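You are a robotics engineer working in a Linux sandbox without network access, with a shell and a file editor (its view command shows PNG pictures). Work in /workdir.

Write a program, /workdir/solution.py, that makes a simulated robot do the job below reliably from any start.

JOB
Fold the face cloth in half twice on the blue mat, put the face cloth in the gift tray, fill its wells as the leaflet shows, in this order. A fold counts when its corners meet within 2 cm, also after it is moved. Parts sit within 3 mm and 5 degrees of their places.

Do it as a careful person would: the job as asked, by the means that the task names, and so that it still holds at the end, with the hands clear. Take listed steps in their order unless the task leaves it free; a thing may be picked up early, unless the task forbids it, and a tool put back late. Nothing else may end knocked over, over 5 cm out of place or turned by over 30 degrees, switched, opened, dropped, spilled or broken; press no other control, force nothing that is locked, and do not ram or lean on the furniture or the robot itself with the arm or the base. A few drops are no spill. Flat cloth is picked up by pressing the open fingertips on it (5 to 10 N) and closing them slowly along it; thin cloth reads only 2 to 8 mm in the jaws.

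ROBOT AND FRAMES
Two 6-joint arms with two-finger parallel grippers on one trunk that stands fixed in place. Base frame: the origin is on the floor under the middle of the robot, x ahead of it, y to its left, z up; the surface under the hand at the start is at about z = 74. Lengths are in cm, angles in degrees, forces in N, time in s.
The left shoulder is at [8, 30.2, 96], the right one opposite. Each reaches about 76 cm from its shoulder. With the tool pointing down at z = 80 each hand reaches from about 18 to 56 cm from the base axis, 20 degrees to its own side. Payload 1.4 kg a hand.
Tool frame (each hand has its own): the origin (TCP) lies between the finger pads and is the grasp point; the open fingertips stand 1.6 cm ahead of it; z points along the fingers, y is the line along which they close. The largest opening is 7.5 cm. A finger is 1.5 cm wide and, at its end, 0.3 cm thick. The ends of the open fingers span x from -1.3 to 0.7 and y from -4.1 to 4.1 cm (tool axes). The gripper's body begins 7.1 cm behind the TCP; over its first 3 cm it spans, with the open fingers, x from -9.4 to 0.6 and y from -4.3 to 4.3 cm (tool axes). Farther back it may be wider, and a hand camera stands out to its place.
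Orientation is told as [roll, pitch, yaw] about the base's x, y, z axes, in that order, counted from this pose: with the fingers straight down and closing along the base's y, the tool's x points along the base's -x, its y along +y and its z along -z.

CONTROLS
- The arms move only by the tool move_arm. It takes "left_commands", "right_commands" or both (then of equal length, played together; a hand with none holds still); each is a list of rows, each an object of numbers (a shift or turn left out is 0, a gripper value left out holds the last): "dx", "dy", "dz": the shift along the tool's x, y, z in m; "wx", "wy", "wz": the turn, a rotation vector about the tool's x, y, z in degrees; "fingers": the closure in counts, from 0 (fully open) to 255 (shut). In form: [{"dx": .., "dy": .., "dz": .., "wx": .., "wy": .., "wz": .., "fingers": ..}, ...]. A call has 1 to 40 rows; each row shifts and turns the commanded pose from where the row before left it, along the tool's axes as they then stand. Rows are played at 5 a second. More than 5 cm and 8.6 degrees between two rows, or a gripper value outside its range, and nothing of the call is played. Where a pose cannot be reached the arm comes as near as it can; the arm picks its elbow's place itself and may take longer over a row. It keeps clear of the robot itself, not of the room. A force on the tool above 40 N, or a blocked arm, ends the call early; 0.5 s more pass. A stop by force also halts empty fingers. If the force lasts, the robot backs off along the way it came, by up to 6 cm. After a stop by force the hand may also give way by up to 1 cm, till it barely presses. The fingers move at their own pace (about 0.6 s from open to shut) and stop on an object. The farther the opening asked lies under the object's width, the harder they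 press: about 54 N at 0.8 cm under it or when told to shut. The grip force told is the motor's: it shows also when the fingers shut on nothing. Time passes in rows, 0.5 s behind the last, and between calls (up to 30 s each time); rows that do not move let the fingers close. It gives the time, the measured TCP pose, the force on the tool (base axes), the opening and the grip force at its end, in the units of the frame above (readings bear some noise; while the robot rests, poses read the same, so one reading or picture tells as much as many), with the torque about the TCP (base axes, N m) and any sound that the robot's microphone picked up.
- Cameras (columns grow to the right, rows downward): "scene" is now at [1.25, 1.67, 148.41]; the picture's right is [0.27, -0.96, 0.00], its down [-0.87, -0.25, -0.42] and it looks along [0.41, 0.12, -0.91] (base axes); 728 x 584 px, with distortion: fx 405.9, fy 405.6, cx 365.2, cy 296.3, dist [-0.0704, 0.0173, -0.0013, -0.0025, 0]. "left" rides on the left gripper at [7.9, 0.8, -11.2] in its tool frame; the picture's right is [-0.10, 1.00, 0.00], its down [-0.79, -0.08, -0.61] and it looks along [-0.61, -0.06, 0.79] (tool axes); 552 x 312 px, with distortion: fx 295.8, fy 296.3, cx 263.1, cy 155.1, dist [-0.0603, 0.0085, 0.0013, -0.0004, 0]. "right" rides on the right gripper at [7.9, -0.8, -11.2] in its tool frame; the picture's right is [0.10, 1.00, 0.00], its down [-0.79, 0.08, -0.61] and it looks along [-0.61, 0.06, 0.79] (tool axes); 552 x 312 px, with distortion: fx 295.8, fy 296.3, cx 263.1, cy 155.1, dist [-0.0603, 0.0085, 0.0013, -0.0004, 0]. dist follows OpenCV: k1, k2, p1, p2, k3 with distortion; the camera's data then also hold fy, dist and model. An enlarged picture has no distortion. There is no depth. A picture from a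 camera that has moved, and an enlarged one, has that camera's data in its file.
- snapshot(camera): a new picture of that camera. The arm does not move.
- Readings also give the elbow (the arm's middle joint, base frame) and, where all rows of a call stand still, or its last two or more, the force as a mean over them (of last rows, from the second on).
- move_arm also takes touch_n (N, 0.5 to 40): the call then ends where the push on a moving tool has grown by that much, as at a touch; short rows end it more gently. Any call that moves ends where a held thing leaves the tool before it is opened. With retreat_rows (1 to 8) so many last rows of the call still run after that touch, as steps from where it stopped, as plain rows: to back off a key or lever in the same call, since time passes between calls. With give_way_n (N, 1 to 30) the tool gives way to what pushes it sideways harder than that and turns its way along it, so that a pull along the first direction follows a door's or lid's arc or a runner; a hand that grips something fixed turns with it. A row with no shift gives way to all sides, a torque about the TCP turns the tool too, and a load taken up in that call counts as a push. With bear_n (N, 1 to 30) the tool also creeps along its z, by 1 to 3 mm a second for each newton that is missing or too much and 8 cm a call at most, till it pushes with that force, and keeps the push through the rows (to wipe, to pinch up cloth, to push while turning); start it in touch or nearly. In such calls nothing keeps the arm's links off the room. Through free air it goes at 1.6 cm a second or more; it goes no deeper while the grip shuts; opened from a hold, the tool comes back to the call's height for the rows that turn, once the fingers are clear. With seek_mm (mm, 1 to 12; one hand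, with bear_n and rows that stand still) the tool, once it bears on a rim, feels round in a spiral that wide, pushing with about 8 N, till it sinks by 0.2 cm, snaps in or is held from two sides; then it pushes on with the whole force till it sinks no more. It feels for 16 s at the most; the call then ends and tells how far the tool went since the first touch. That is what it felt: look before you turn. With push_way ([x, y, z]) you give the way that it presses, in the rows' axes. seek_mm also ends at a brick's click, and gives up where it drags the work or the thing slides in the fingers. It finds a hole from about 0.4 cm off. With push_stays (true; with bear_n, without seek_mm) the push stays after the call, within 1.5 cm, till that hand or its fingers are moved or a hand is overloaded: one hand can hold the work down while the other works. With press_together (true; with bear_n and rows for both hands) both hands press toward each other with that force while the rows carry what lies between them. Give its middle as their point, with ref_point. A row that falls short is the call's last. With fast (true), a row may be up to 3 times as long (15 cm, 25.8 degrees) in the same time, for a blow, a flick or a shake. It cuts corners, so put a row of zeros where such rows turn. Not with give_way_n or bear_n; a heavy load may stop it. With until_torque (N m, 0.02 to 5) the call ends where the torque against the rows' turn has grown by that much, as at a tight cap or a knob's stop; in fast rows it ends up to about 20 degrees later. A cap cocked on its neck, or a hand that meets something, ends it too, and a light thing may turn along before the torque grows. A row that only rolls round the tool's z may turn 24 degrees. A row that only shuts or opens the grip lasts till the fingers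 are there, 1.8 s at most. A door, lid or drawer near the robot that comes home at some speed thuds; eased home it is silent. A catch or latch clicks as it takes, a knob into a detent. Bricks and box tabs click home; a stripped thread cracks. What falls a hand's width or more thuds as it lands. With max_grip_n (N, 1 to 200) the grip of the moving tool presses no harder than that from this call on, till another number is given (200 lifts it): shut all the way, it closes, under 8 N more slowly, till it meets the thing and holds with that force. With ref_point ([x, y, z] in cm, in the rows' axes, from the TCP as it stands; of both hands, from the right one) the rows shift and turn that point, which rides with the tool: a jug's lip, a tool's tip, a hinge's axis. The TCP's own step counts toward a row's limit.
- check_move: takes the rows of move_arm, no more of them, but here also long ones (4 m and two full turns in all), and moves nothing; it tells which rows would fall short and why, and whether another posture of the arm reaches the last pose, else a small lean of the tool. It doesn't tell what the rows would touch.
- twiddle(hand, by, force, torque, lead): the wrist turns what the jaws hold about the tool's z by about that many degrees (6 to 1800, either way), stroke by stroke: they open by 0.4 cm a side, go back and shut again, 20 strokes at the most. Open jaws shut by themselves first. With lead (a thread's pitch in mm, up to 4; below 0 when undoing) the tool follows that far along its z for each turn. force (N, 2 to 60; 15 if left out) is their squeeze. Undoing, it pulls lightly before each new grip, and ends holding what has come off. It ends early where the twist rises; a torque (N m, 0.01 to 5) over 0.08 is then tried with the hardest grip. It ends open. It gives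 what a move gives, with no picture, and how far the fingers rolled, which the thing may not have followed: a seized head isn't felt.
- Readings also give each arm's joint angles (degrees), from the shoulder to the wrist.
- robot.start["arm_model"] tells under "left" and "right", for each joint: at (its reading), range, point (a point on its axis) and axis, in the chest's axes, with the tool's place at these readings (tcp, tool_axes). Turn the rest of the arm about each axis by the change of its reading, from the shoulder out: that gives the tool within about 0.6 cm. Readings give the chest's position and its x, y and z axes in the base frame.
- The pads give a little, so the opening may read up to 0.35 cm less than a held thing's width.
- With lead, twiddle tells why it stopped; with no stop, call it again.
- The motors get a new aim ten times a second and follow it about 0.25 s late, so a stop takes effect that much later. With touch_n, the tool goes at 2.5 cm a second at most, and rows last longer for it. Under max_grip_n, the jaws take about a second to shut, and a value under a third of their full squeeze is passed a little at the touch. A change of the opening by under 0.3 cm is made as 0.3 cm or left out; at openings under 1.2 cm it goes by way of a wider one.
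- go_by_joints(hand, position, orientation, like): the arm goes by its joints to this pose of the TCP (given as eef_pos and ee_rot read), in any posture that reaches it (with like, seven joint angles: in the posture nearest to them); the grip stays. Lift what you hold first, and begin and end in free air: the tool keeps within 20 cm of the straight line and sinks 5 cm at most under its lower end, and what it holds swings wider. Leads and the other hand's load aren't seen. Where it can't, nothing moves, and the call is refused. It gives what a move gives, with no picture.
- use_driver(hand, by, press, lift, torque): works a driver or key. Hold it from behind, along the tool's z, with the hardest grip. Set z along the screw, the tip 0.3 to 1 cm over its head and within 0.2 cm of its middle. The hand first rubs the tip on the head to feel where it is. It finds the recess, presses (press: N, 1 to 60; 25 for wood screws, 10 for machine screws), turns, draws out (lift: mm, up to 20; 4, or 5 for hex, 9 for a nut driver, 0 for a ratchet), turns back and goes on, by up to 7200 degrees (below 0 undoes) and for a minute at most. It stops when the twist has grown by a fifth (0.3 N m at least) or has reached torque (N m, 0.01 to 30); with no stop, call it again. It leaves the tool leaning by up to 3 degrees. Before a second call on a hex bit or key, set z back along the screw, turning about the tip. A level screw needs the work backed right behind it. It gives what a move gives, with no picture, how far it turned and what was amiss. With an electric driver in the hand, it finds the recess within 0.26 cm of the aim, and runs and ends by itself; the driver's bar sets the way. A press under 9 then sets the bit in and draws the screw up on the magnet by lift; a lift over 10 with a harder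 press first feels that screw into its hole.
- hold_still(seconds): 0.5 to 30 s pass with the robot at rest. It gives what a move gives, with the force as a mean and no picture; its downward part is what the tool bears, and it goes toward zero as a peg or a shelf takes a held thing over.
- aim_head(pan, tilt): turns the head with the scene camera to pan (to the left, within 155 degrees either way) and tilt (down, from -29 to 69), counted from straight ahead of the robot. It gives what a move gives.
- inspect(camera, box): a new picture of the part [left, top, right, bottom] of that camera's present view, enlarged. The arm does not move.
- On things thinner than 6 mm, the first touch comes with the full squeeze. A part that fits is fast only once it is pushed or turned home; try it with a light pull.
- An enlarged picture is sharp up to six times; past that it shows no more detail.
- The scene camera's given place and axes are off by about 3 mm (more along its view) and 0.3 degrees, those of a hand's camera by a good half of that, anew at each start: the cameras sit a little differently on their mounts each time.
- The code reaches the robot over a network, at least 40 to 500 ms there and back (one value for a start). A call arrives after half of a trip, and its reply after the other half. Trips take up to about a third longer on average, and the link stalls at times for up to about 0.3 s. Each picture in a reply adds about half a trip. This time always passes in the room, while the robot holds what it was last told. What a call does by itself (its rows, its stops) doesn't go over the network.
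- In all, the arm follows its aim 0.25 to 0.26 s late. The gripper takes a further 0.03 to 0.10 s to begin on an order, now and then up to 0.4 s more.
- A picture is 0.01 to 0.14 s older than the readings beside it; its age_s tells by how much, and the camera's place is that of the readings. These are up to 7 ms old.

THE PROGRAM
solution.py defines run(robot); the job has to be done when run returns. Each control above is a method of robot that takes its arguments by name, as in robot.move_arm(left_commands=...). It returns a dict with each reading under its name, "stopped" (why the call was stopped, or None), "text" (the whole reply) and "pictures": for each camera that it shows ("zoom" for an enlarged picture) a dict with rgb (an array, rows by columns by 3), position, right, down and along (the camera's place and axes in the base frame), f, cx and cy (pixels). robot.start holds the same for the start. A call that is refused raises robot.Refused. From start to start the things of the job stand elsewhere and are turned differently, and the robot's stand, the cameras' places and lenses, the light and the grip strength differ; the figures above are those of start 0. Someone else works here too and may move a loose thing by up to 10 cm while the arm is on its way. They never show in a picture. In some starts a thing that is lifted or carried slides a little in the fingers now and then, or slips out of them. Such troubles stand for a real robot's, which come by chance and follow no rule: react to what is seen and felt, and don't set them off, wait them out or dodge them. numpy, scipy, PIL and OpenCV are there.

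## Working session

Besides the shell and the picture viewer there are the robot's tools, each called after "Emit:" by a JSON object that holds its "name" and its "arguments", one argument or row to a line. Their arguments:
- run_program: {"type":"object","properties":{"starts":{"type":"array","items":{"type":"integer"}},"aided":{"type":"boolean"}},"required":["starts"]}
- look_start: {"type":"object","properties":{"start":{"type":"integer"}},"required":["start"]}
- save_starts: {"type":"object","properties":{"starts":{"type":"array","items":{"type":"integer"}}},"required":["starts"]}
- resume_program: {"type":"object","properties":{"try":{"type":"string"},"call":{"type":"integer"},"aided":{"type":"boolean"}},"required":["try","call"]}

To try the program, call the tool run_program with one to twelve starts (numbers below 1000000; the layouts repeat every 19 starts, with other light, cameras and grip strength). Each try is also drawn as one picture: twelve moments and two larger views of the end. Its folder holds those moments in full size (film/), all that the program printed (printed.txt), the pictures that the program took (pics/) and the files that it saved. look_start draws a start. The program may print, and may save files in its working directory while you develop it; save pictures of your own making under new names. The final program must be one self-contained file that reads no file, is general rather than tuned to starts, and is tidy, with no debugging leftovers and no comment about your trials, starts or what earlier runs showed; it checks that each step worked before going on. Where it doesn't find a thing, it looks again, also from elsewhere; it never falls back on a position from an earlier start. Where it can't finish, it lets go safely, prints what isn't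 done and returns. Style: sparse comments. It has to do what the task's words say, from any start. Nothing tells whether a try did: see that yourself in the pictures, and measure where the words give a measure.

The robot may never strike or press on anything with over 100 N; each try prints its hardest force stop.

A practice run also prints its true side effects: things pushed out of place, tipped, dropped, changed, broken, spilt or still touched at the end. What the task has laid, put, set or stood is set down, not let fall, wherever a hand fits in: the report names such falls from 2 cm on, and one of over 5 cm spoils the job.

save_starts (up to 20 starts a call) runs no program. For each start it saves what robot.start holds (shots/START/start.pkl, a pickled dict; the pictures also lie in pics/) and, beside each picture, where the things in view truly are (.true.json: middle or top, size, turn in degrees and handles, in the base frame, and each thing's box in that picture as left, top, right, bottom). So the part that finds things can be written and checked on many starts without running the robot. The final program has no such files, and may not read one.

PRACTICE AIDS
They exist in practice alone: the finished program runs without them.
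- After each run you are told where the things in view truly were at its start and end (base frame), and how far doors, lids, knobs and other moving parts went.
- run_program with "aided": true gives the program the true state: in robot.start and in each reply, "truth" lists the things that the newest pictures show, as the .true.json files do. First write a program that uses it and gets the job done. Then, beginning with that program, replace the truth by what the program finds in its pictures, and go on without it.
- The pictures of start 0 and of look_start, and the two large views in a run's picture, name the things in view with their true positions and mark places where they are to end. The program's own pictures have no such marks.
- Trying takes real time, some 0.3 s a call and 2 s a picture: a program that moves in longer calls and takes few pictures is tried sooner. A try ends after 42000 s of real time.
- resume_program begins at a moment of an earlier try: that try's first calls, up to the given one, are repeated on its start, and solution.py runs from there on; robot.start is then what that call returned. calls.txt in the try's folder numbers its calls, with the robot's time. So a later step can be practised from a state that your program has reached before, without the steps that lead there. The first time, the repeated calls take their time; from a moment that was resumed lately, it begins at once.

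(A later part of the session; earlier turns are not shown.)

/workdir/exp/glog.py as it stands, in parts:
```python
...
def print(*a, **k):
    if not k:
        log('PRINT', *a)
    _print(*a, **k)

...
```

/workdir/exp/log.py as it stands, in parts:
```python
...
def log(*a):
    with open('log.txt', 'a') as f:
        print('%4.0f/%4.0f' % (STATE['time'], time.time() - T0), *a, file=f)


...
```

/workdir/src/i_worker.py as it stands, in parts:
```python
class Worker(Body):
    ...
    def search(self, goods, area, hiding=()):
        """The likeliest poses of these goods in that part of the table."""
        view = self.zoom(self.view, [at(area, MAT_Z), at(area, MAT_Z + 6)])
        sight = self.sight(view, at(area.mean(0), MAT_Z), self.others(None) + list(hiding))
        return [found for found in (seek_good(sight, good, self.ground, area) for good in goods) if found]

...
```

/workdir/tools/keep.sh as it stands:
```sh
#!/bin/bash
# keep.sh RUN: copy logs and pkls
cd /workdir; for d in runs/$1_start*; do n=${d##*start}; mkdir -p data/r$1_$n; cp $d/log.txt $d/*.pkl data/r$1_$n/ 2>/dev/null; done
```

Emit:
{"name": "run_program", "arguments": {
  "starts": [190,191,193,194,197,198,199,201,204,206,207,208],
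  "aided": true
}}

```text
start 190: the program ran to its end; ended at 323 s after 186 calls; force stops 0; side effects: none; picture: runs/034_start190/film.png
truly, at the start (base frame, cm): face cloth middle [45.6, 27.1, 76.1], its own corners [[46.9, 34.5, 74.4], [40.1, 27.3, 74.3], [44.8, 13.0, 74.3], [54.4, 34.1, 74.4]], 34% lying open; blue mat top [57.2, 22.0, 74.0], turned 90.0 degrees; gift tray top [37.0, -9.7, 74.5], turned 95.0 degrees; gift tray middle [43.5, -9.1, 75.4], turned -85.0 degrees; bath oil bottle middle [40.7, 49.9, 78.7], turned -36.0 degrees; balm tin middle [43.1, 42.6, 75.4], turned 86.0 degrees; bath fizzer middle [44.4, 63.6, 76.5], turned 33.0 degrees; lilac soap middle [51.5, 64.0, 77.2], turned -8.0 degrees; nail brush middle [48.8, 44.1, 76.2], turned -83.0 degrees; goods board middle [40.9, 57.4, 74.4], turned -93.0 degrees
truly, at the end (base frame, cm): face cloth middle [36.2, 11.9, 75.3], its own corners [[28.0, 8.0, 75.6], [27.5, 10.2, 74.3], [27.6, 10.0, 74.9], [27.7, 7.2, 74.5]], 28% lying open; blue mat top [57.2, 22.0, 74.0], turned 90.0 degrees; gift tray top [37.0, -9.7, 74.5], turned 95.0 degrees; gift tray middle [43.5, -9.1, 75.4], turned -85.0 degrees; bath oil bottle middle [40.7, 49.9, 78.7], turned -36.0 degrees; bath fizzer middle [44.4, 63.6, 76.5], turned 33.0 degrees; lilac soap middle [51.5, 64.0, 77.2], turned -8.0 degrees; teal t-shirt middle [42.2, -79.0, 76.2], its own corners (two of the hem, then the upper outer ends) [[37.1, -81.3, 74.3], [42.6, -78.4, 74.2], [45.4, -85.2, 74.1], [37.8, -67.5, 74.1]], the middle of its top edge [46.7, -75.5, 74.2], 22% lying open

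start 191: the program ran to its end; ended at 335 s after 198 calls; force stops 0; side effects: none; picture: runs/034_start191/film.png
truly, at the start (base frame, cm): face cloth middle [34.2, 17.5, 76.2], its own corners [[35.4, 25.1, 74.8], [28.9, 17.5, 74.3], [34.0, 3.3, 74.3], [42.1, 24.9, 74.4]], 33% lying open; blue mat top [52.2, 22.0, 74.0], turned 90.0 degrees; gift tray top [28.3, -13.9, 74.5], turned 93.0 degrees; gift tray middle [34.8, -13.6, 75.4], turned -87.0 degrees; bath oil bottle middle [30.8, 39.8, 77.8], turned 46.0 degrees; balm tin middle [29.3, 50.2, 76.3], turned 160.0 degrees; bath fizzer middle [21.6, 63.4, 76.5], turned 139.0 degrees; lilac soap middle [44.6, 64.3, 77.2], turned 126.0 degrees; nail brush middle [42.6, 43.8, 76.4], turned 56.0 degrees; goods board middle [33.0, 55.0, 74.4], turned -90.0 degrees
truly, at the end (base frame, cm): face cloth middle [32.2, 9.2, 75.2], its own corners [[23.9, 8.6, 75.7], [23.8, 5.8, 74.3], [24.0, 5.5, 74.9], [23.2, 6.4, 75.5]], 27% lying open; gift tray top [28.3, -13.9, 74.5], turned 93.0 degrees; gift tray middle [34.8, -13.6, 75.4], turned -87.0 degrees; bath oil bottle middle [30.8, 39.8, 77.8], turned 46.0 degrees; bath fizzer middle [21.6, 63.4, 76.5], turned 139.0 degrees; gift set leaflet middle [72.4, 13.0, 87.3], turned -107.0 degrees; teal t-shirt middle [37.2, -79.0, 76.2], its own corners (two of the hem, then the upper outer ends) [[32.2, -81.3, 74.3], [37.6, -78.4, 74.2], [40.5, -85.2, 74.1], [32.8, -67.5, 74.1]], the middle of its top edge [41.8, -75.5, 74.2], 22% lying open

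start 193: the program ran to its end; ended at 307 s after 183 calls; force stops 0; side effects: none; picture: runs/034_start193/film.png
truly, at the start (base frame, cm): face cloth middle [38.0, 17.7, 76.2], its own corners [[41.5, 24.7, 74.3], [33.3, 19.3, 74.3], [34.2, 3.9, 74.3], [48.1, 21.7, 74.5]], 33% lying open; blue mat top [52.2, 17.0, 74.0], turned 90.0 degrees; gift tray top [31.8, -14.4, 74.5], turned 75.0 degrees; gift tray middle [38.1, -16.0, 75.4], turned -105.0 degrees; bath oil bottle middle [28.8, 32.2, 77.8], turned -138.0 degrees; balm tin middle [24.7, 39.6, 76.0], turned 166.0 degrees; bath fizzer middle [33.1, 61.0, 76.1], turned 176.0 degrees; lilac soap middle [45.6, 55.7, 77.2], turned -45.0 degrees; nail brush middle [37.7, 32.6, 75.7], turned -44.0 degrees; goods board middle [33.0, 50.0, 74.4], turned -90.0 degrees
truly, at the end (base frame, cm): face cloth middle [40.2, 2.9, 75.2], its own corners [[32.7, -0.8, 76.3], [32.2, -1.8, 74.3], [32.4, -2.9, 74.9], [32.5, -2.3, 75.5]], 27% lying open; blue mat top [52.2, 17.0, 74.0], turned 90.0 degrees; gift tray top [31.8, -14.4, 74.5], turned 75.0 degrees; gift tray middle [38.1, -16.0, 75.4], turned -105.0 degrees; bath oil bottle middle [28.8, 32.2, 77.8], turned -138.0 degrees; balm tin middle [24.7, 39.6, 76.0], turned 166.0 degrees; bath fizzer middle [33.1, 61.0, 76.1], turned 176.0 degrees; lilac soap middle [45.6, 55.7, 77.2], turned -45.0 degrees; nail brush middle [37.7, 32.6, 75.7], turned -44.0 degrees; gift set leaflet middle [73.2, 13.4, 87.3], turned -78.0 degrees

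start 194: the program ran to its end; ended at 382 s after 225 calls; force stops 0; side effects: none; picture: runs/034_start194/film.png
truly, at the start (base frame, cm): face cloth middle [38.9, 7.5, 76.0], its own corners [[41.4, 14.5, 74.3], [33.5, 8.8, 74.3], [36.0, -6.7, 74.3], [49.2, 13.2, 74.4]], 35% lying open; blue mat top [52.2, 12.0, 74.0], turned 90.0 degrees; gift tray top [28.5, -19.0, 74.5], turned 98.0 degrees; gift tray middle [35.0, -18.1, 75.4], turned -82.0 degrees; bath oil bottle middle [27.9, 30.5, 77.8], turned 175.0 degrees; balm tin middle [36.3, 29.6, 75.4], turned -171.0 degrees; bath fizzer middle [40.6, 51.4, 76.5], turned -91.0 degrees; lilac soap middle [27.6, 53.6, 77.2], turned -163.0 degrees; nail brush middle [34.5, 36.7, 76.6], turned 157.0 degrees; goods board middle [35.8, 45.2, 74.4], turned -90.0 degrees
truly, at the end (base frame, cm): face cloth middle [32.9, 1.7, 75.2], its own corners [[26.2, -2.8, 76.0], [27.0, -5.9, 74.4], [27.5, -5.4, 74.9], [26.2, -4.9, 75.5]], 27% lying open; gift tray top [28.5, -19.0, 74.5], turned 98.0 degrees; gift tray middle [35.0, -18.1, 75.4], turned -82.0 degrees; bath fizzer middle [40.6, 51.4, 76.5], turned -91.0 degrees; lilac soap middle [27.6, 53.6, 77.2], turned -163.0 degrees; nail brush middle [34.5, 36.7, 76.6], turned 157.0 degrees; gift set leaflet middle [72.3, 11.9, 87.3], turned -108.0 degrees

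start 197: the program ran to its end; ended at 407 s after 200 calls; force stops 0; side effects: none; picture: runs/034_start197/film.png
truly, at the start (base frame, cm): face cloth middle [35.1, 10.2, 76.2], its own corners [[35.1, 17.6, 74.3], [30.1, 9.0, 74.3], [39.6, -3.3, 74.3], [41.7, 18.8, 74.4]], 33% lying open; blue mat top [52.2, 17.0, 74.0], turned 90.0 degrees; gift tray top [29.7, -16.2, 74.5], turned 91.0 degrees; gift tray middle [36.2, -16.1, 75.4], turned -89.0 degrees; bath oil bottle middle [37.0, 46.6, 78.7], turned 50.0 degrees; balm tin middle [39.7, 32.8, 75.4], turned -127.0 degrees; bath fizzer middle [46.6, 59.9, 76.1], turned 124.0 degrees; lilac soap middle [38.8, 58.1, 77.2], turned -35.0 degrees; nail brush middle [29.2, 39.3, 76.4], turned 116.0 degrees; goods board middle [35.3, 49.9, 74.4], turned -94.0 degrees
truly, at the end (base frame, cm): face cloth middle [31.8, 4.0, 75.2], its own corners [[24.9, 0.0, 76.3], [23.2, -0.6, 74.5], [23.8, -1.1, 74.8], [24.6, -1.7, 75.6]], 27% lying open; gift tray top [29.7, -16.2, 74.5], turned 91.0 degrees; gift tray middle [36.2, -16.1, 75.4], turned -89.0 degrees; bath oil bottle middle [37.0, 46.6, 78.7], turned 50.0 degrees; bath fizzer middle [46.6, 59.9, 76.1], turned 124.0 degrees; lilac soap middle [38.8, 58.1, 77.2], turned -35.0 degrees; nail brush middle [29.2, 39.3, 76.4], turned 116.0 degrees

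start 198: the program ran to its end; ended at 251 s after 151 calls; force stops 0; side effects: none; picture: runs/034_start198/film.png
truly, at the start (base frame, cm): face cloth middle [34.2, 9.8, 76.2], its own corners [[36.8, 16.9, 74.8], [28.9, 10.5, 74.3], [31.7, -4.2, 74.3], [43.5, 15.4, 74.4]], 33% lying open; blue mat top [52.2, 12.0, 74.0], turned 90.0 degrees; gift tray top [32.2, -21.6, 74.5], turned 91.0 degrees; gift tray middle [38.7, -21.5, 75.4], turned -89.0 degrees; bath oil bottle middle [42.5, 29.4, 77.8], turned 71.0 degrees; balm tin middle [32.7, 27.6, 75.4], turned 137.0 degrees; lilac soap middle [43.5, 55.9, 77.0], turned -76.0 degrees; nail brush middle [24.9, 33.7, 76.3], turned -118.0 degrees; goods board middle [34.2, 45.4, 74.4], turned -91.0 degrees; gift set leaflet middle [70.3, 18.8, 87.3], turned -79.0 degrees
truly, at the end (base frame, cm): face cloth middle [30.5, 0.0, 75.2], its own corners [[22.5, -2.0, 76.4], [21.5, -2.5, 74.3], [21.6, -3.4, 74.7], [21.8, -3.7, 75.5]], 26% lying open; blue mat top [52.2, 12.0, 74.0], turned 90.0 degrees; gift tray top [32.2, -21.6, 74.5], turned 91.0 degrees; gift tray middle [38.7, -21.5, 75.4], turned -89.0 degrees; bath fizzer middle [20.2, 55.8, 76.2], turned -132.0 degrees; lilac soap middle [43.5, 55.9, 77.0], turned -76.0 degrees
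Mishap('left hand out of reach, approached as far as the arm can')

start 199: the program ran to its end; ended at 321 s after 184 calls; force stops 0; side effects: none; picture: runs/034_start199/film.png
truly, at the start (base frame, cm): face cloth middle [39.0, 22.8, 76.0], its own corners [[40.0, 30.3, 74.4], [33.3, 22.9, 74.3], [39.5, 8.5, 74.3], [47.5, 30.5, 74.4]], 35% lying open; blue mat top [52.2, 27.0, 74.0], turned 90.0 degrees; gift tray top [29.3, -0.3, 74.5], turned 70.0 degrees; gift tray middle [35.4, -2.5, 75.4], turned -110.0 degrees; bath oil bottle middle [41.9, 60.7, 78.7], turned 41.0 degrees; balm tin middle [44.7, 43.9, 75.4], turned -49.0 degrees; bath fizzer middle [18.1, 61.1, 76.1], turned 58.0 degrees; lilac soap middle [29.8, 70.7, 77.0], turned 80.0 degrees; nail brush middle [31.8, 53.6, 76.6], turned 55.0 degrees; goods board middle [33.0, 60.0, 74.4], turned -90.0 degrees
truly, at the end (base frame, cm): face cloth middle [39.2, 16.1, 75.2], its own corners [[31.8, 12.1, 76.0], [30.6, 12.4, 74.3], [31.2, 10.8, 74.8], [31.2, 10.9, 75.5]], 27% lying open; gift tray top [29.3, -0.3, 74.5], turned 70.0 degrees; gift tray middle [35.4, -2.5, 75.4], turned -110.0 degrees; balm tin middle [44.7, 43.9, 75.4], turned -49.0 degrees; bath fizzer middle [18.1, 61.1, 76.1], turned 58.0 degrees; lilac soap middle [29.8, 70.7, 77.0], turned 80.0 degrees; gift set leaflet middle [75.0, 20.2, 87.3], turned -87.0 degrees; teal t-shirt middle [37.2, -74.0, 76.2], its own corners (two of the hem, then the upper outer ends) [[32.2, -76.3, 74.3], [37.6, -73.4, 74.2], [40.5, -80.2, 74.1], [32.8, -62.5, 74.1]], the middle of its top edge [41.7, -70.5, 74.2], 22% lying open

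start 201: the program ran to its end; ended at 324 s after 179 calls; force stops 1, the hardest at 46 N; side effects: none; picture: runs/034_start201/film.png
truly, at the start (base frame, cm): face cloth middle [38.2, 19.2, 76.2], its own corners [[37.5, 26.8, 74.3], [33.0, 17.9, 74.3], [42.8, 5.7, 74.3], [44.3, 28.2, 74.5]], 33% lying open; blue mat top [52.2, 17.0, 74.0], turned 90.0 degrees; gift tray top [26.0, -17.0, 74.5], turned 88.0 degrees; gift tray middle [32.5, -17.3, 75.4], turned -92.0 degrees; bath oil bottle middle [44.3, 44.1, 78.7], turned -103.0 degrees; balm tin middle [29.5, 42.0, 76.3], turned 19.0 degrees; bath fizzer middle [22.0, 57.6, 76.5], turned 40.0 degrees; lilac soap middle [44.4, 57.4, 77.2], turned 151.0 degrees; nail brush middle [44.8, 32.7, 75.7], turned 145.0 degrees; goods board middle [32.6, 49.1, 74.4], turned -88.0 degrees
truly, at the end (base frame, cm): face cloth middle [31.4, 23.2, 75.2], its own corners [[22.2, 24.7, 74.6], [23.2, 26.7, 76.0], [23.0, 27.5, 74.9], [23.5, 27.9, 74.3]], 28% lying open; blue mat top [52.2, 17.0, 74.0], turned 90.0 degrees; gift tray top [26.0, -17.0, 74.5], turned 88.0 degrees; gift tray middle [32.5, -17.3, 75.4], turned -92.0 degrees; balm tin middle [29.5, 42.0, 76.3], turned 19.0 degrees; bath fizzer middle [22.0, 57.6, 76.5], turned 40.0 degrees; nail brush middle [44.8, 32.7, 75.7], turned 145.0 degrees; goods board middle [32.6, 49.1, 74.4], turned -88.0 degrees

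start 204: the program ran to its end; ended at 397 s after 192 calls; force stops 0; side effects: none; picture: runs/034_start204/film.png
truly, at the start (base frame, cm): face cloth middle [40.7, 14.9, 76.1], its own corners [[43.8, 22.1, 74.5], [35.3, 16.6, 74.3], [37.4, 1.2, 74.3], [50.2, 19.7, 74.4]], 34% lying open; blue mat top [52.2, 17.0, 74.0], turned 90.0 degrees; gift tray top [29.1, -18.8, 74.5], turned 90.0 degrees; gift tray middle [35.6, -18.7, 75.4], turned -90.0 degrees; bath oil bottle middle [36.1, 50.5, 78.7], turned -37.0 degrees; balm tin middle [38.3, 34.9, 75.9], turned 85.0 degrees; bath fizzer middle [31.2, 57.5, 76.5], turned -31.0 degrees; lilac soap middle [43.5, 58.6, 75.2], turned -30.0 degrees; nail brush middle [25.9, 37.6, 76.3], turned 70.0 degrees; goods board middle [34.7, 47.5, 74.4], turned -106.0 degrees; gift set leaflet middle [68.7, 15.8, 87.3], turned -106.0 degrees
truly, at the end (base frame, cm): face cloth middle [29.6, 0.4, 75.2], its own corners [[21.5, -3.0, 75.4], [22.0, -4.2, 74.4], [22.8, -5.7, 74.8], [21.3, -4.2, 75.1]], 27% lying open; gift tray top [29.1, -18.8, 74.5], turned 90.0 degrees; gift tray middle [35.6, -18.7, 75.4], turned -90.0 degrees; bath oil bottle middle [36.1, 50.5, 78.7], turned -37.0 degrees; bath fizzer middle [31.2, 57.5, 76.5], turned -31.0 degrees; lilac soap middle [43.5, 58.6, 75.2], turned -30.0 degrees; gift set leaflet middle [68.7, 15.8, 87.3], turned -106.0 degrees

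start 206: the program ran to its end; ended at 302 s after 183 calls; force stops 0; side effects: none; picture: runs/034_start206/film.png
truly, at the start (base frame, cm): face cloth middle [34.6, 18.7, 76.3], its own corners [[35.7, 26.1, 74.6], [29.8, 18.2, 74.3], [36.5, 4.6, 74.3], [41.8, 26.3, 74.4]], 31% lying open; blue mat top [52.2, 17.0, 74.0], turned 90.0 degrees; gift tray top [26.8, -15.3, 74.5], turned 94.0 degrees; gift tray middle [33.3, -14.8, 75.4], turned -86.0 degrees; bath oil bottle middle [36.0, 32.6, 77.8], turned -102.0 degrees; balm tin middle [28.2, 32.9, 75.4], turned -1.0 degrees; bath fizzer middle [18.6, 51.9, 76.5], turned 138.0 degrees; lilac soap middle [26.0, 55.2, 77.2], turned 159.0 degrees; nail brush middle [43.2, 37.1, 76.3], turned -54.0 degrees; goods board middle [31.5, 48.8, 74.4], turned -90.0 degrees
truly, at the end (base frame, cm): face cloth middle [39.9, 24.9, 75.3], its own corners [[31.9, 28.1, 74.3], [31.6, 29.0, 76.3], [31.9, 30.4, 75.0], [33.1, 30.5, 74.9]], 26% lying open; blue mat top [52.2, 17.0, 74.0], turned 90.0 degrees; gift tray top [26.8, -15.3, 74.5], turned 94.0 degrees; gift tray middle [33.3, -14.8, 75.4], turned -86.0 degrees; bath oil bottle middle [36.0, 32.6, 77.8], turned -102.0 degrees; balm tin middle [28.2, 32.9, 75.4], turned -1.0 degrees; bath fizzer middle [18.6, 51.9, 76.5], turned 138.0 degrees; lilac soap middle [26.0, 55.2, 77.2], turned 159.0 degrees; nail brush middle [43.2, 37.1, 76.3], turned -54.0 degrees; goods board middle [31.5, 48.8, 74.4], turned -90.0 degrees; gift set leaflet middle [75.0, 12.9, 87.3], turned -105.0 degrees

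start 207: the program ran to its end; ended at 330 s after 210 calls; force stops 0; side effects: none; picture: runs/034_start207/film.png
truly, at the start (base frame, cm): face cloth middle [36.9, 30.5, 76.2], its own corners [[37.7, 38.3, 74.3], [31.8, 30.2, 74.3], [37.8, 16.3, 74.3], [45.7, 37.4, 74.4]], 33% lying open; blue mat top [52.2, 27.0, 74.0], turned 90.0 degrees; gift tray top [26.8, -3.8, 74.5], turned 77.0 degrees; gift tray middle [33.2, -5.3, 75.4], turned -103.0 degrees; bath oil bottle middle [28.2, 43.5, 77.8], turned -31.0 degrees; balm tin middle [37.8, 44.8, 75.4], turned -28.0 degrees; bath fizzer middle [25.2, 70.7, 76.1], turned -118.0 degrees; lilac soap middle [35.9, 64.0, 77.2], turned -123.0 degrees; nail brush middle [33.9, 54.8, 76.6], turned 46.0 degrees; goods board middle [33.0, 60.0, 74.4], turned -90.0 degrees
truly, at the end (base frame, cm): face cloth middle [37.5, 15.6, 75.2], its own corners [[29.1, 13.2, 75.8], [29.3, 11.7, 74.3], [30.2, 10.2, 74.8], [28.5, 11.6, 74.9]], 27% lying open; gift tray top [26.8, -3.8, 74.5], turned 77.0 degrees; gift tray middle [33.2, -5.3, 75.4], turned -103.0 degrees; bath oil bottle middle [28.2, 43.5, 77.8], turned -31.0 degrees; balm tin middle [37.8, 44.8, 75.4], turned -28.0 degrees; bath fizzer middle [25.2, 70.7, 76.1], turned -118.0 degrees; gift set leaflet middle [70.2, 16.8, 87.3], turned -88.0 degrees; teal t-shirt middle [37.2, -74.0, 76.2], its own corners (two of the hem, then the upper outer ends) [[32.1, -76.3, 74.3], [37.6, -73.4, 74.2], [40.4, -80.2, 74.1], [32.8, -62.5, 74.1]], the middle of its top edge [41.7, -70.5, 74.2], 22% lying open

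start 208: the program ran to its end; ended at 375 s after 229 calls; force stops 0; side effects: none; picture: runs/034_start208/film.png
truly, at the start (base frame, cm): face cloth middle [42.5, 12.4, 76.4], its own corners [[42.9, 20.1, 74.4], [38.2, 11.6, 74.3], [45.6, -1.2, 74.3], [49.3, 20.3, 74.4]], 31% lying open; blue mat top [52.2, 17.0, 74.0], turned 90.0 degrees; gift tray top [29.3, -10.7, 74.5], turned 77.0 degrees; gift tray middle [35.6, -12.1, 75.4], turned -103.0 degrees; bath oil bottle middle [40.2, 32.9, 77.8], turned -117.0 degrees; balm tin middle [43.2, 39.1, 75.9], turned 92.0 degrees; bath fizzer middle [18.3, 55.4, 76.1], turned 65.0 degrees; lilac soap middle [47.5, 58.2, 77.0], turned -136.0 degrees; nail brush middle [36.6, 49.2, 76.6], turned 7.0 degrees; goods board middle [33.0, 50.0, 74.4], turned -90.0 degrees
truly, at the end (base frame, cm): face cloth middle [31.9, 10.4, 75.2], its own corners [[23.6, 5.7, 74.9], [25.0, 16.9, 74.4], [23.6, 10.9, 74.4], [22.9, 4.7, 74.3]], 34% lying open; gift tray top [29.3, -10.7, 74.5], turned 77.0 degrees; gift tray middle [35.6, -12.1, 75.4], turned -103.0 degrees; bath fizzer middle [18.3, 55.4, 76.1], turned 65.0 degrees; lilac soap middle [47.5, 58.2, 77.0], turned -136.0 degrees; goods board middle [33.0, 50.0, 74.4], turned -90.0 degrees
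```

```bash
cd /workdir; tools/keep.sh 034; grep "##\|== fold\|put_back\|PRINT Try\|landed\|TEXT" data/r034_*/log.txt | sed 's#data/r034_##; s#/log.txt:##; s#/ *[0-9]* # #; s/\[\[.*\]\] o/o/' | grep -v landed | cut -c1-150; python3 - <<'EOF'
import re,glob,numpy as np
np.set_printoptions(precision=2,suppress=True)
V={}
for f in sorted(glob.glob('/workdir/data/r034_*/log.txt')):
    prev=None
    for l in open(f):
        m=re.search(r'## (start|V\S+) (.*) max',l)
        if m:
            c=np.array(re.findall(r'\((\S+) (\S+) \S+\)',m[2]),float)
            if prev is not None and abs(prev).max()<3: V.setdefault(m[1],[]).append((c-prev)[1:].ravel())
            prev=c
for k,v in V.items(): print(k,len(v),np.mean(v,0),np.std(v,0),np.sort(np.array(v)[:,::2].mean(1)).round(1))
EOF
```

```text
190 148 == fold_once o0.52 t75.8 1 2-1(1.0 -0.9) 3-0(-0.6 -0.9) max 1.3
190 190 == fold_twice o0.28 t76.9 1 1-0(-1.0 2.5) 2-1(0.7 -0.9) 3-0(-0.7 -0.7) 3-2(-0.3 -2.4) max 3.3
190 190 ## hold left 0 [1.8]
190 190 ## start (0.0 0.0 0.4) (0.6 0.9 0.8) (0.3 3.3 1.1) (0.9 2.6 1.8) max 3.3 t76.9
190 230 ## V0,1.2 (0.0 0.0 0.3) (0.3 0.6 0.5) (-0.5 2.6 0.6) (-0.4 1.6 1.5) max 2.7 t77.3
190 260 ## V0,2.4 (0.0 0.0 0.3) (0.4 0.7 0.7) (-0.4 2.6 0.7) (-0.2 1.6 1.5) max 2.6 t77.4
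190 290 ## V-20,1.2 (0.0 0.0 0.3) (0.4 0.7 0.8) (0.2 2.9 0.5) (0.1 1.9 1.6) max 2.9 t77.5
190 320 ## V-20,2.2 (0.0 0.0 0.3) (0.1 0.2 0.9) (0.4 3.0 0.5) (0.6 2.2 1.6) max 3.0 t77.6
191 153 == fold_once o0.52 t75.8 1 2-1(0.5 0.0) 3-0(-0.2 -0.4) max 0.5
191 174 > put_back
191 212 == fold_twice o0.26 t77.8 1 1-0(0.1 -2.4) 2-1(0.3 0.0) 3-0(-0.1 -2.5) 3-2(-0.5 -0.1) max 2.5
191 212 ## hold left 0 [1.8]
191 212 ## start (0.0 0.0 0.4) (0.3 -0.0 0.9) (-0.2 0.1 2.0) (0.1 -2.4 2.9) max 2.5 t77.8
191 249 ## V-20,1.2 (0.0 0.0 0.3) (0.1 0.4 0.8) (-0.6 -0.2 1.3) (-0.1 -2.1 1.8) max 2.5 t77.4
191 281 ## V-20,2.2 (0.0 0.0 0.3) (0.1 0.6 0.8) (-0.2 -0.2 1.5) (0.6 -2.1 1.9) max 2.7 t77.4
191 308 ## V0,1.2 (0.0 0.0 0.3) (0.0 0.5 0.8) (-0.9 -0.5 1.4) (-0.1 -2.7 1.8) max 3.2 t77.2
191 333 ## V0,2.4 (0.0 0.0 0.3) (0.2 0.3 0.9) (-0.6 -0.6 1.5) (0.1 -2.8 1.7) max 3.1 t77.2
193 147 == fold_once o0.52 t75.8 1 2-1(0.9 -0.9) 3-0(-0.6 -0.8) max 1.3
193 192 == fold_twice o0.27 t78.5 1 1-0(-1.1 -0.6) 2-1(0.6 -0.8) 3-0(0.0 -1.6) 3-2(0.6 -0.2) max 1.6
193 192 ## hold right 15 [1.3]
193 192 ## start (0.0 0.0 0.4) (0.6 0.8 1.0) (1.2 1.0 1.9) (1.1 -0.6 2.9) max 1.6 t78.5
193 225 ## V-20,1.2 (0.0 0.0 0.3) (0.3 0.5 0.8) (0.5 0.4 1.6) (0.9 -1.4 2.5) max 2.0 t77.1
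193 253 ## V-20,2.2 (0.0 0.0 0.3) (0.2 0.6 0.8) (0.5 0.3 1.5) (0.9 -1.0 2.5) max 1.7 t77.1
193 280 ## V0,1.2 (0.0 0.0 0.3) (0.1 0.9 0.8) (0.4 0.5 1.5) (0.5 -0.8 2.4) max 1.7 t77.0
193 305 ## V0,2.4 (0.0 0.0 0.3) (0.2 1.1 0.9) (0.3 0.5 1.5) (0.5 -1.0 2.3) max 2.1 t77.1
194 183 == fold_once o0.51 t75.8 1 2-1(0.5 -0.8) 3-0(-0.6 -0.9) max 1.0
194 204 > put_back
194 218 > put_back
194 256 == fold_twice o0.27 t77.3 1 1-0(-0.7 -0.5) 2-1(0.2 -0.6) 3-0(-0.8 -1.5) 3-2(-0.2 -0.4) max 1.7
194 256 ## hold left 0 [1.4]
194 256 ## start (0.0 0.0 0.3) (0.1 0.6 0.9) (-0.1 1.0 1.8) (0.8 -0.5 2.6) max 1.7 t77.3
194 296 ## V0,1.2 (0.0 0.0 0.3) (1.0 1.2 0.8) (-0.0 1.1 0.9) (-0.2 -0.2 2.4) max 1.8 t77.5
194 323 ## V0,2.4 (0.0 0.0 0.3) (0.2 -0.1 0.9) (-0.9 -0.7 1.3) (-0.7 -2.6 2.0) max 2.7 t77.6
194 351 ## V-20,1.2 (0.0 0.0 0.4) (0.4 -0.3 0.9) (-0.6 -0.8 1.4) (-0.6 -2.9 1.8) max 2.9 t77.7
194 380 ## V-20,2.2 (0.0 0.0 0.4) (0.5 -0.4 0.9) (-0.7 -1.1 1.5) (-0.5 -3.2 2.0) max 3.2 t77.9
197 166 == fold_once o0.52 t75.8 1 2-1(-0.0 -0.6) 3-0(-0.4 -0.4) max 0.6
197 194 > put_back
197 214 > put_back
197 255 == fold_twice o0.27 t77.0 1 1-0(-0.0 -0.3) 2-1(-0.3 -0.6) 3-0(-0.0 -1.4) 3-2(0.3 -0.5) max 1.4
197 255 ## hold left 0 [1.8]
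197 255 ## start (0.0 0.0 0.3) (-0.3 0.6 0.9) (-0.0 1.1 1.8) (0.0 -0.3 2.6) max 1.4 t77.0
197 302 ## V0,1.2 (0.0 0.0 0.3) (-0.0 0.3 0.9) (0.5 0.6 1.6) (0.3 -1.0 2.3) max 1.6 t76.9
197 335 ## V0,2.4 (0.0 0.0 0.3) (0.1 0.4 0.9) (0.8 0.7 1.6) (0.8 -1.0 2.3) max 1.7 t77.0
197 369 ## V-20,1.2 (0.0 0.0 0.4) (0.2 0.5 0.9) (1.3 1.0 1.7) (1.2 -0.6 2.3) max 1.6 t76.9
197 403 ## V-20,2.2 (0.0 0.0 0.5) (0.6 0.5 0.8) (1.4 1.2 1.6) (1.7 -0.5 2.3) max 1.8 t77.1
198 146 == fold_once o0.52 t75.8 1 2-1(0.7 -0.8) 3-0(-0.5 -0.4) max 1.0
198 183 == fold_twice o0.27 t77.1 1 1-0(-0.9 -0.5) 2-1(0.5 -0.7) 3-0(-0.4 -1.5) 3-2(0.0 -0.4) max 1.6
198 183 ## hold left 0 [1.4]
198 183 ## start (0.0 0.0 0.4) (0.5 0.7 1.0) (0.5 1.0 2.1) (0.8 -0.5 2.7) max 1.6 t77.1
198 219 ## V0,1.2 (0.0 0.0 0.3) (0.3 0.7 0.7) (0.2 0.9 1.5) (0.1 -0.8 2.5) max 1.7 t76.9
198 246 ## V0,2.4 (0.0 0.0 0.3) (0.2 0.9 0.7) (0.4 1.2 1.5) (0.9 -0.6 2.4) max 1.8 t76.8
198 249 TEXT time: 249.2 | left_eef_pos: [23.8, -0.45, 81.52] | left_ee_rot: [9.3, -3.1, -93.7] | left_force: [0.6, 0.5, 2.6] | left_ft_torque: [-0.01
199 155 == fold_once o0.53 t75.8 1 2-1(0.3 -0.8) 3-0(-0.7 -1.0) max 1.2
199 196 == fold_twice o0.27 t77.2 1 1-0(-1.3 0.5) 2-1(0.0 -0.8) 3-0(-0.7 -1.1) 3-2(0.6 -0.8) max 1.7
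199 196 ## hold left -15 [1.8]
199 196 ## start (0.0 0.0 0.3) (0.0 0.8 0.9) (0.6 1.6 1.6) (1.3 0.5 2.4) max 1.7 t77.2
199 232 ## V0,1.2 (0.0 0.0 0.3) (-0.5 0.6 0.8) (-0.8 1.0 1.4) (-0.8 -0.4 2.1) max 1.4 t77.0
199 260 ## V0,2.4 (0.0 0.0 0.3) (0.1 1.1 0.9) (0.3 1.3 1.5) (0.5 -0.2 2.1) max 1.5 t76.9
199 288 ## V-20,1.2 (0.0 0.0 0.3) (0.7 1.5 0.8) (0.7 1.6 1.5) (0.9 0.2 2.0) max 1.7 t77.3
199 318 ## V-20,2.2 (0.0 0.0 0.3) (0.6 1.6 0.8) (0.6 1.5 1.5) (1.2 0.3 2.0) max 1.7 t77.2
201 155 == fold_once o0.54 t75.9 -1 2-1(-0.4 1.5) 3-0(1.1 1.2) max 1.6
201 198 == fold_twice o0.27 t77.5 -1 1-0(0.5 1.5) 2-1(-0.3 0.3) 3-0(0.8 1.2) 3-2(0.6 -0.6) max 1.8
201 198 ## hold left 0 [1.8]
201 198 ## start (0.0 0.0 0.3) (0.8 1.2 0.6) (0.2 1.8 1.2) (0.5 1.5 2.4) max 1.8 t77.5
201 235 ## V-20,1.2 (0.0 0.0 0.3) (0.7 1.9 0.4) (-0.4 1.8 0.7) (-0.2 1.4 1.7) max 2.0 t77.1
201 265 ## V-20,2.2 (0.0 0.0 0.3) (1.4 2.5 0.3) (0.8 2.3 0.8) (0.5 1.6 1.9) max 2.9 t77.3
201 276 TEXT time: 276.0 | left_eef_pos: [26.57, 23.54, 76.63] | left_ee_rot: [-13.0, 0.4, 87.7] | left_force: [-1.7, 4.1, 18.4] | left_mean force: [-
201 294 ## V0,1.2 (0.0 0.0 0.3) (0.2 1.8 0.7) (-0.6 1.5 0.8) (-0.9 0.7 1.7) max 1.8 t77.7
201 321 ## V0,2.4 (0.0 0.0 0.6) (1.3 3.2 0.3) (0.8 2.8 0.9) (1.0 2.0 2.0) max 3.5 t76.8
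204 179 == fold_once o0.53 t75.8 1 2-1(1.0 -1.3) 3-0(-0.8 -1.6) max 1.8
204 232 == fold_twice o0.26 t77.1 1 1-0(-1.1 0.6) 2-1(0.8 -1.3) 3-0(-0.8 -0.2) 3-2(-0.5 0.5) max 1.5
204 232 ## hold left 0 [1.4]
204 232 ## start (0.0 0.0 0.5) (0.9 1.2 1.0) (0.4 0.8 1.6) (1.1 0.5 2.6) max 1.5 t77.1
204 281 ## V-20,1.2 (0.0 0.0 0.3) (0.8 1.2 0.9) (-0.3 0.3 1.1) (-0.1 -0.4 2.4) max 1.9 t77.5
204 318 ## V-20,2.2 (0.0 0.0 0.5) (1.7 1.8 0.6) (0.3 0.7 1.2) (0.5 -0.3 1.7) max 2.4 t77.5
204 358 ## V0,1.2 (0.0 0.0 0.3) (1.4 2.0 0.6) (-0.5 0.5 0.9) (-0.1 -0.5 1.5) max 2.9 t77.5
204 393 ## V0,2.4 (0.0 0.0 0.4) (0.9 1.4 0.8) (-0.7 0.1 1.1) (-0.6 -1.2 1.4) max 3.0 t77.3
206 142 == fold_once o0.53 t75.9 -1 2-1(-0.8 1.2) 3-0(1.0 1.2) max 1.6
206 185 == fold_twice o0.27 t77.7 -1 1-0(0.9 1.5) 2-1(-0.6 0.6) 3-0(1.0 1.1) 3-2(0.7 -1.0) max 2.1
206 185 ## hold left 0 [1.8]
206 185 ## start (0.0 0.0 0.3) (1.0 1.1 0.6) (0.3 2.1 1.0) (0.9 1.5 2.5) max 2.1 t77.7
206 220 ## V0,1.2 (0.0 0.0 0.3) (0.8 1.4 0.7) (-0.5 2.2 0.6) (-0.5 1.4 1.6) max 2.3 t77.2
206 245 ## V0,2.4 (0.0 0.0 0.3) (1.2 2.2 0.5) (-0.3 2.3 0.6) (-0.3 1.4 1.7) max 2.5 t77.2
206 271 ## V-20,1.2 (0.0 0.0 0.3) (0.8 2.1 0.6) (-0.5 2.2 0.7) (-0.8 1.0 1.9) max 2.3 t77.2
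206 300 ## V-20,2.2 (0.0 0.0 0.3) (1.2 2.4 0.9) (0.0 2.3 1.0) (-0.3 0.9 2.3) max 2.7 t77.3
207 142 == fold_once o0.53 t75.9 1 2-1(0.5 -0.8) 3-0(-0.3 -0.6) max 0.9
207 162 > put_back
207 176 > put_back
207 209 == fold_twice o0.27 t77.1 1 1-0(0.2 -0.7) 2-1(0.5 -0.8) 3-0(-0.3 -1.3) 3-2(-1.1 0.1) max 1.7
207 209 ## hold left 0 [1.6]
207 209 ## start (0.0 0.0 0.4) (0.6 0.7 0.8) (-0.5 0.7 1.7) (-0.3 -0.7 2.7) max 1.7 t77.1
207 249 ## V-20,1.2 (0.0 0.0 0.3) (0.9 0.5 0.9) (-0.6 0.2 1.1) (-0.6 -1.4 2.0) max 2.4 t77.2
207 276 ## V-20,2.2 (0.0 0.0 0.3) (0.8 0.7 0.8) (-0.7 -0.1 1.0) (-0.3 -1.8 2.1) max 2.7 t77.1
207 303 ## V0,1.2 (0.0 0.0 0.3) (0.9 1.2 0.7) (-0.8 0.5 0.7) (-0.6 -1.1 1.7) max 2.8 t77.1
207 328 ## V0,2.4 (0.0 0.0 0.3) (1.1 1.4 0.8) (-0.8 0.2 0.9) (-0.4 -1.5 1.8) max 3.2 t77.0
208 149 == fold_once o0.52 t75.9 1 2-1(1.0 -0.8) 3-0(-0.6 -1.1) max 1.3
208 168 > put_back
208 189 > put_back
208 222 == fold_twice o0.24 t78.9 1 1-0(-1.4 -0.6) 2-1(0.6 -0.9) 3-0(-0.5 -1.9) 3-2(0.3 -0.5) max 2.0
208 222 ## hold left 0 [1.1]
208 222 ## start (0.0 0.0 0.4) (0.4 0.9 1.1) (0.7 1.4 3.7) (1.4 -0.4 2.8) max 2.0 t78.9
208 290 ## V-20,1.2 (0.0 0.0 0.3) (0.0 1.1 0.5) (-0.3 5.2 4.7) (0.6 0.2 3.1) max 5.2 t78.7
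208 317 ## V-20,2.2 (0.0 0.0 0.4) (-1.3 7.1 0.3) (-4.6 14.1 2.3) (-4.4 13.0 1.9) max 7.7 t78.4
208 346 ## V0,1.2 (0.0 0.0 0.4) (-1.6 6.3 0.4) (-2.1 12.8 0.8) (-1.2 11.9 1.1) max 11.9 t76.9
208 373 ## V0,2.4 (0.0 0.0 0.4) (-1.7 5.9 0.4) (-2.8 12.1 0.3) (-2.0 11.1 0.9) max 11.3 t77.0
V0,2.4 11 [ 0.13  0.13  0.22 -0.05  0.39 -0.19] [0.48 0.67 0.59 0.7  0.69 0.84] [-0.7 -0.4 -0.   0.1  0.1  0.2  0.3  0.3  0.3  1.   1.5]
V-20,1.2 11 [-0.03  0.09 -0.17  0.24 -0.25 -0.11] [0.3  0.29 0.53 1.17 0.5  0.52] [-0.7 -0.7 -0.5 -0.4 -0.4 -0.3 -0.   0.2  0.3  0.3  0.5]
V-20,2.2 10 [0.19 0.15 0.27 0.05 0.42 0.04] [0.37 0.31 0.4  0.25 0.23 0.24] [-0.   0.   0.   0.   0.1  0.3  0.4  0.5  0.7  0.9]
V0,1.2 10 [-0.13  0.06 -0.5  -0.15 -0.83 -0.25] [0.51 0.38 0.6  0.4  0.64 0.51] [-1.3 -1.3 -0.8 -0.6 -0.5 -0.4 -0.2 -0.1  0.   0.4]
```

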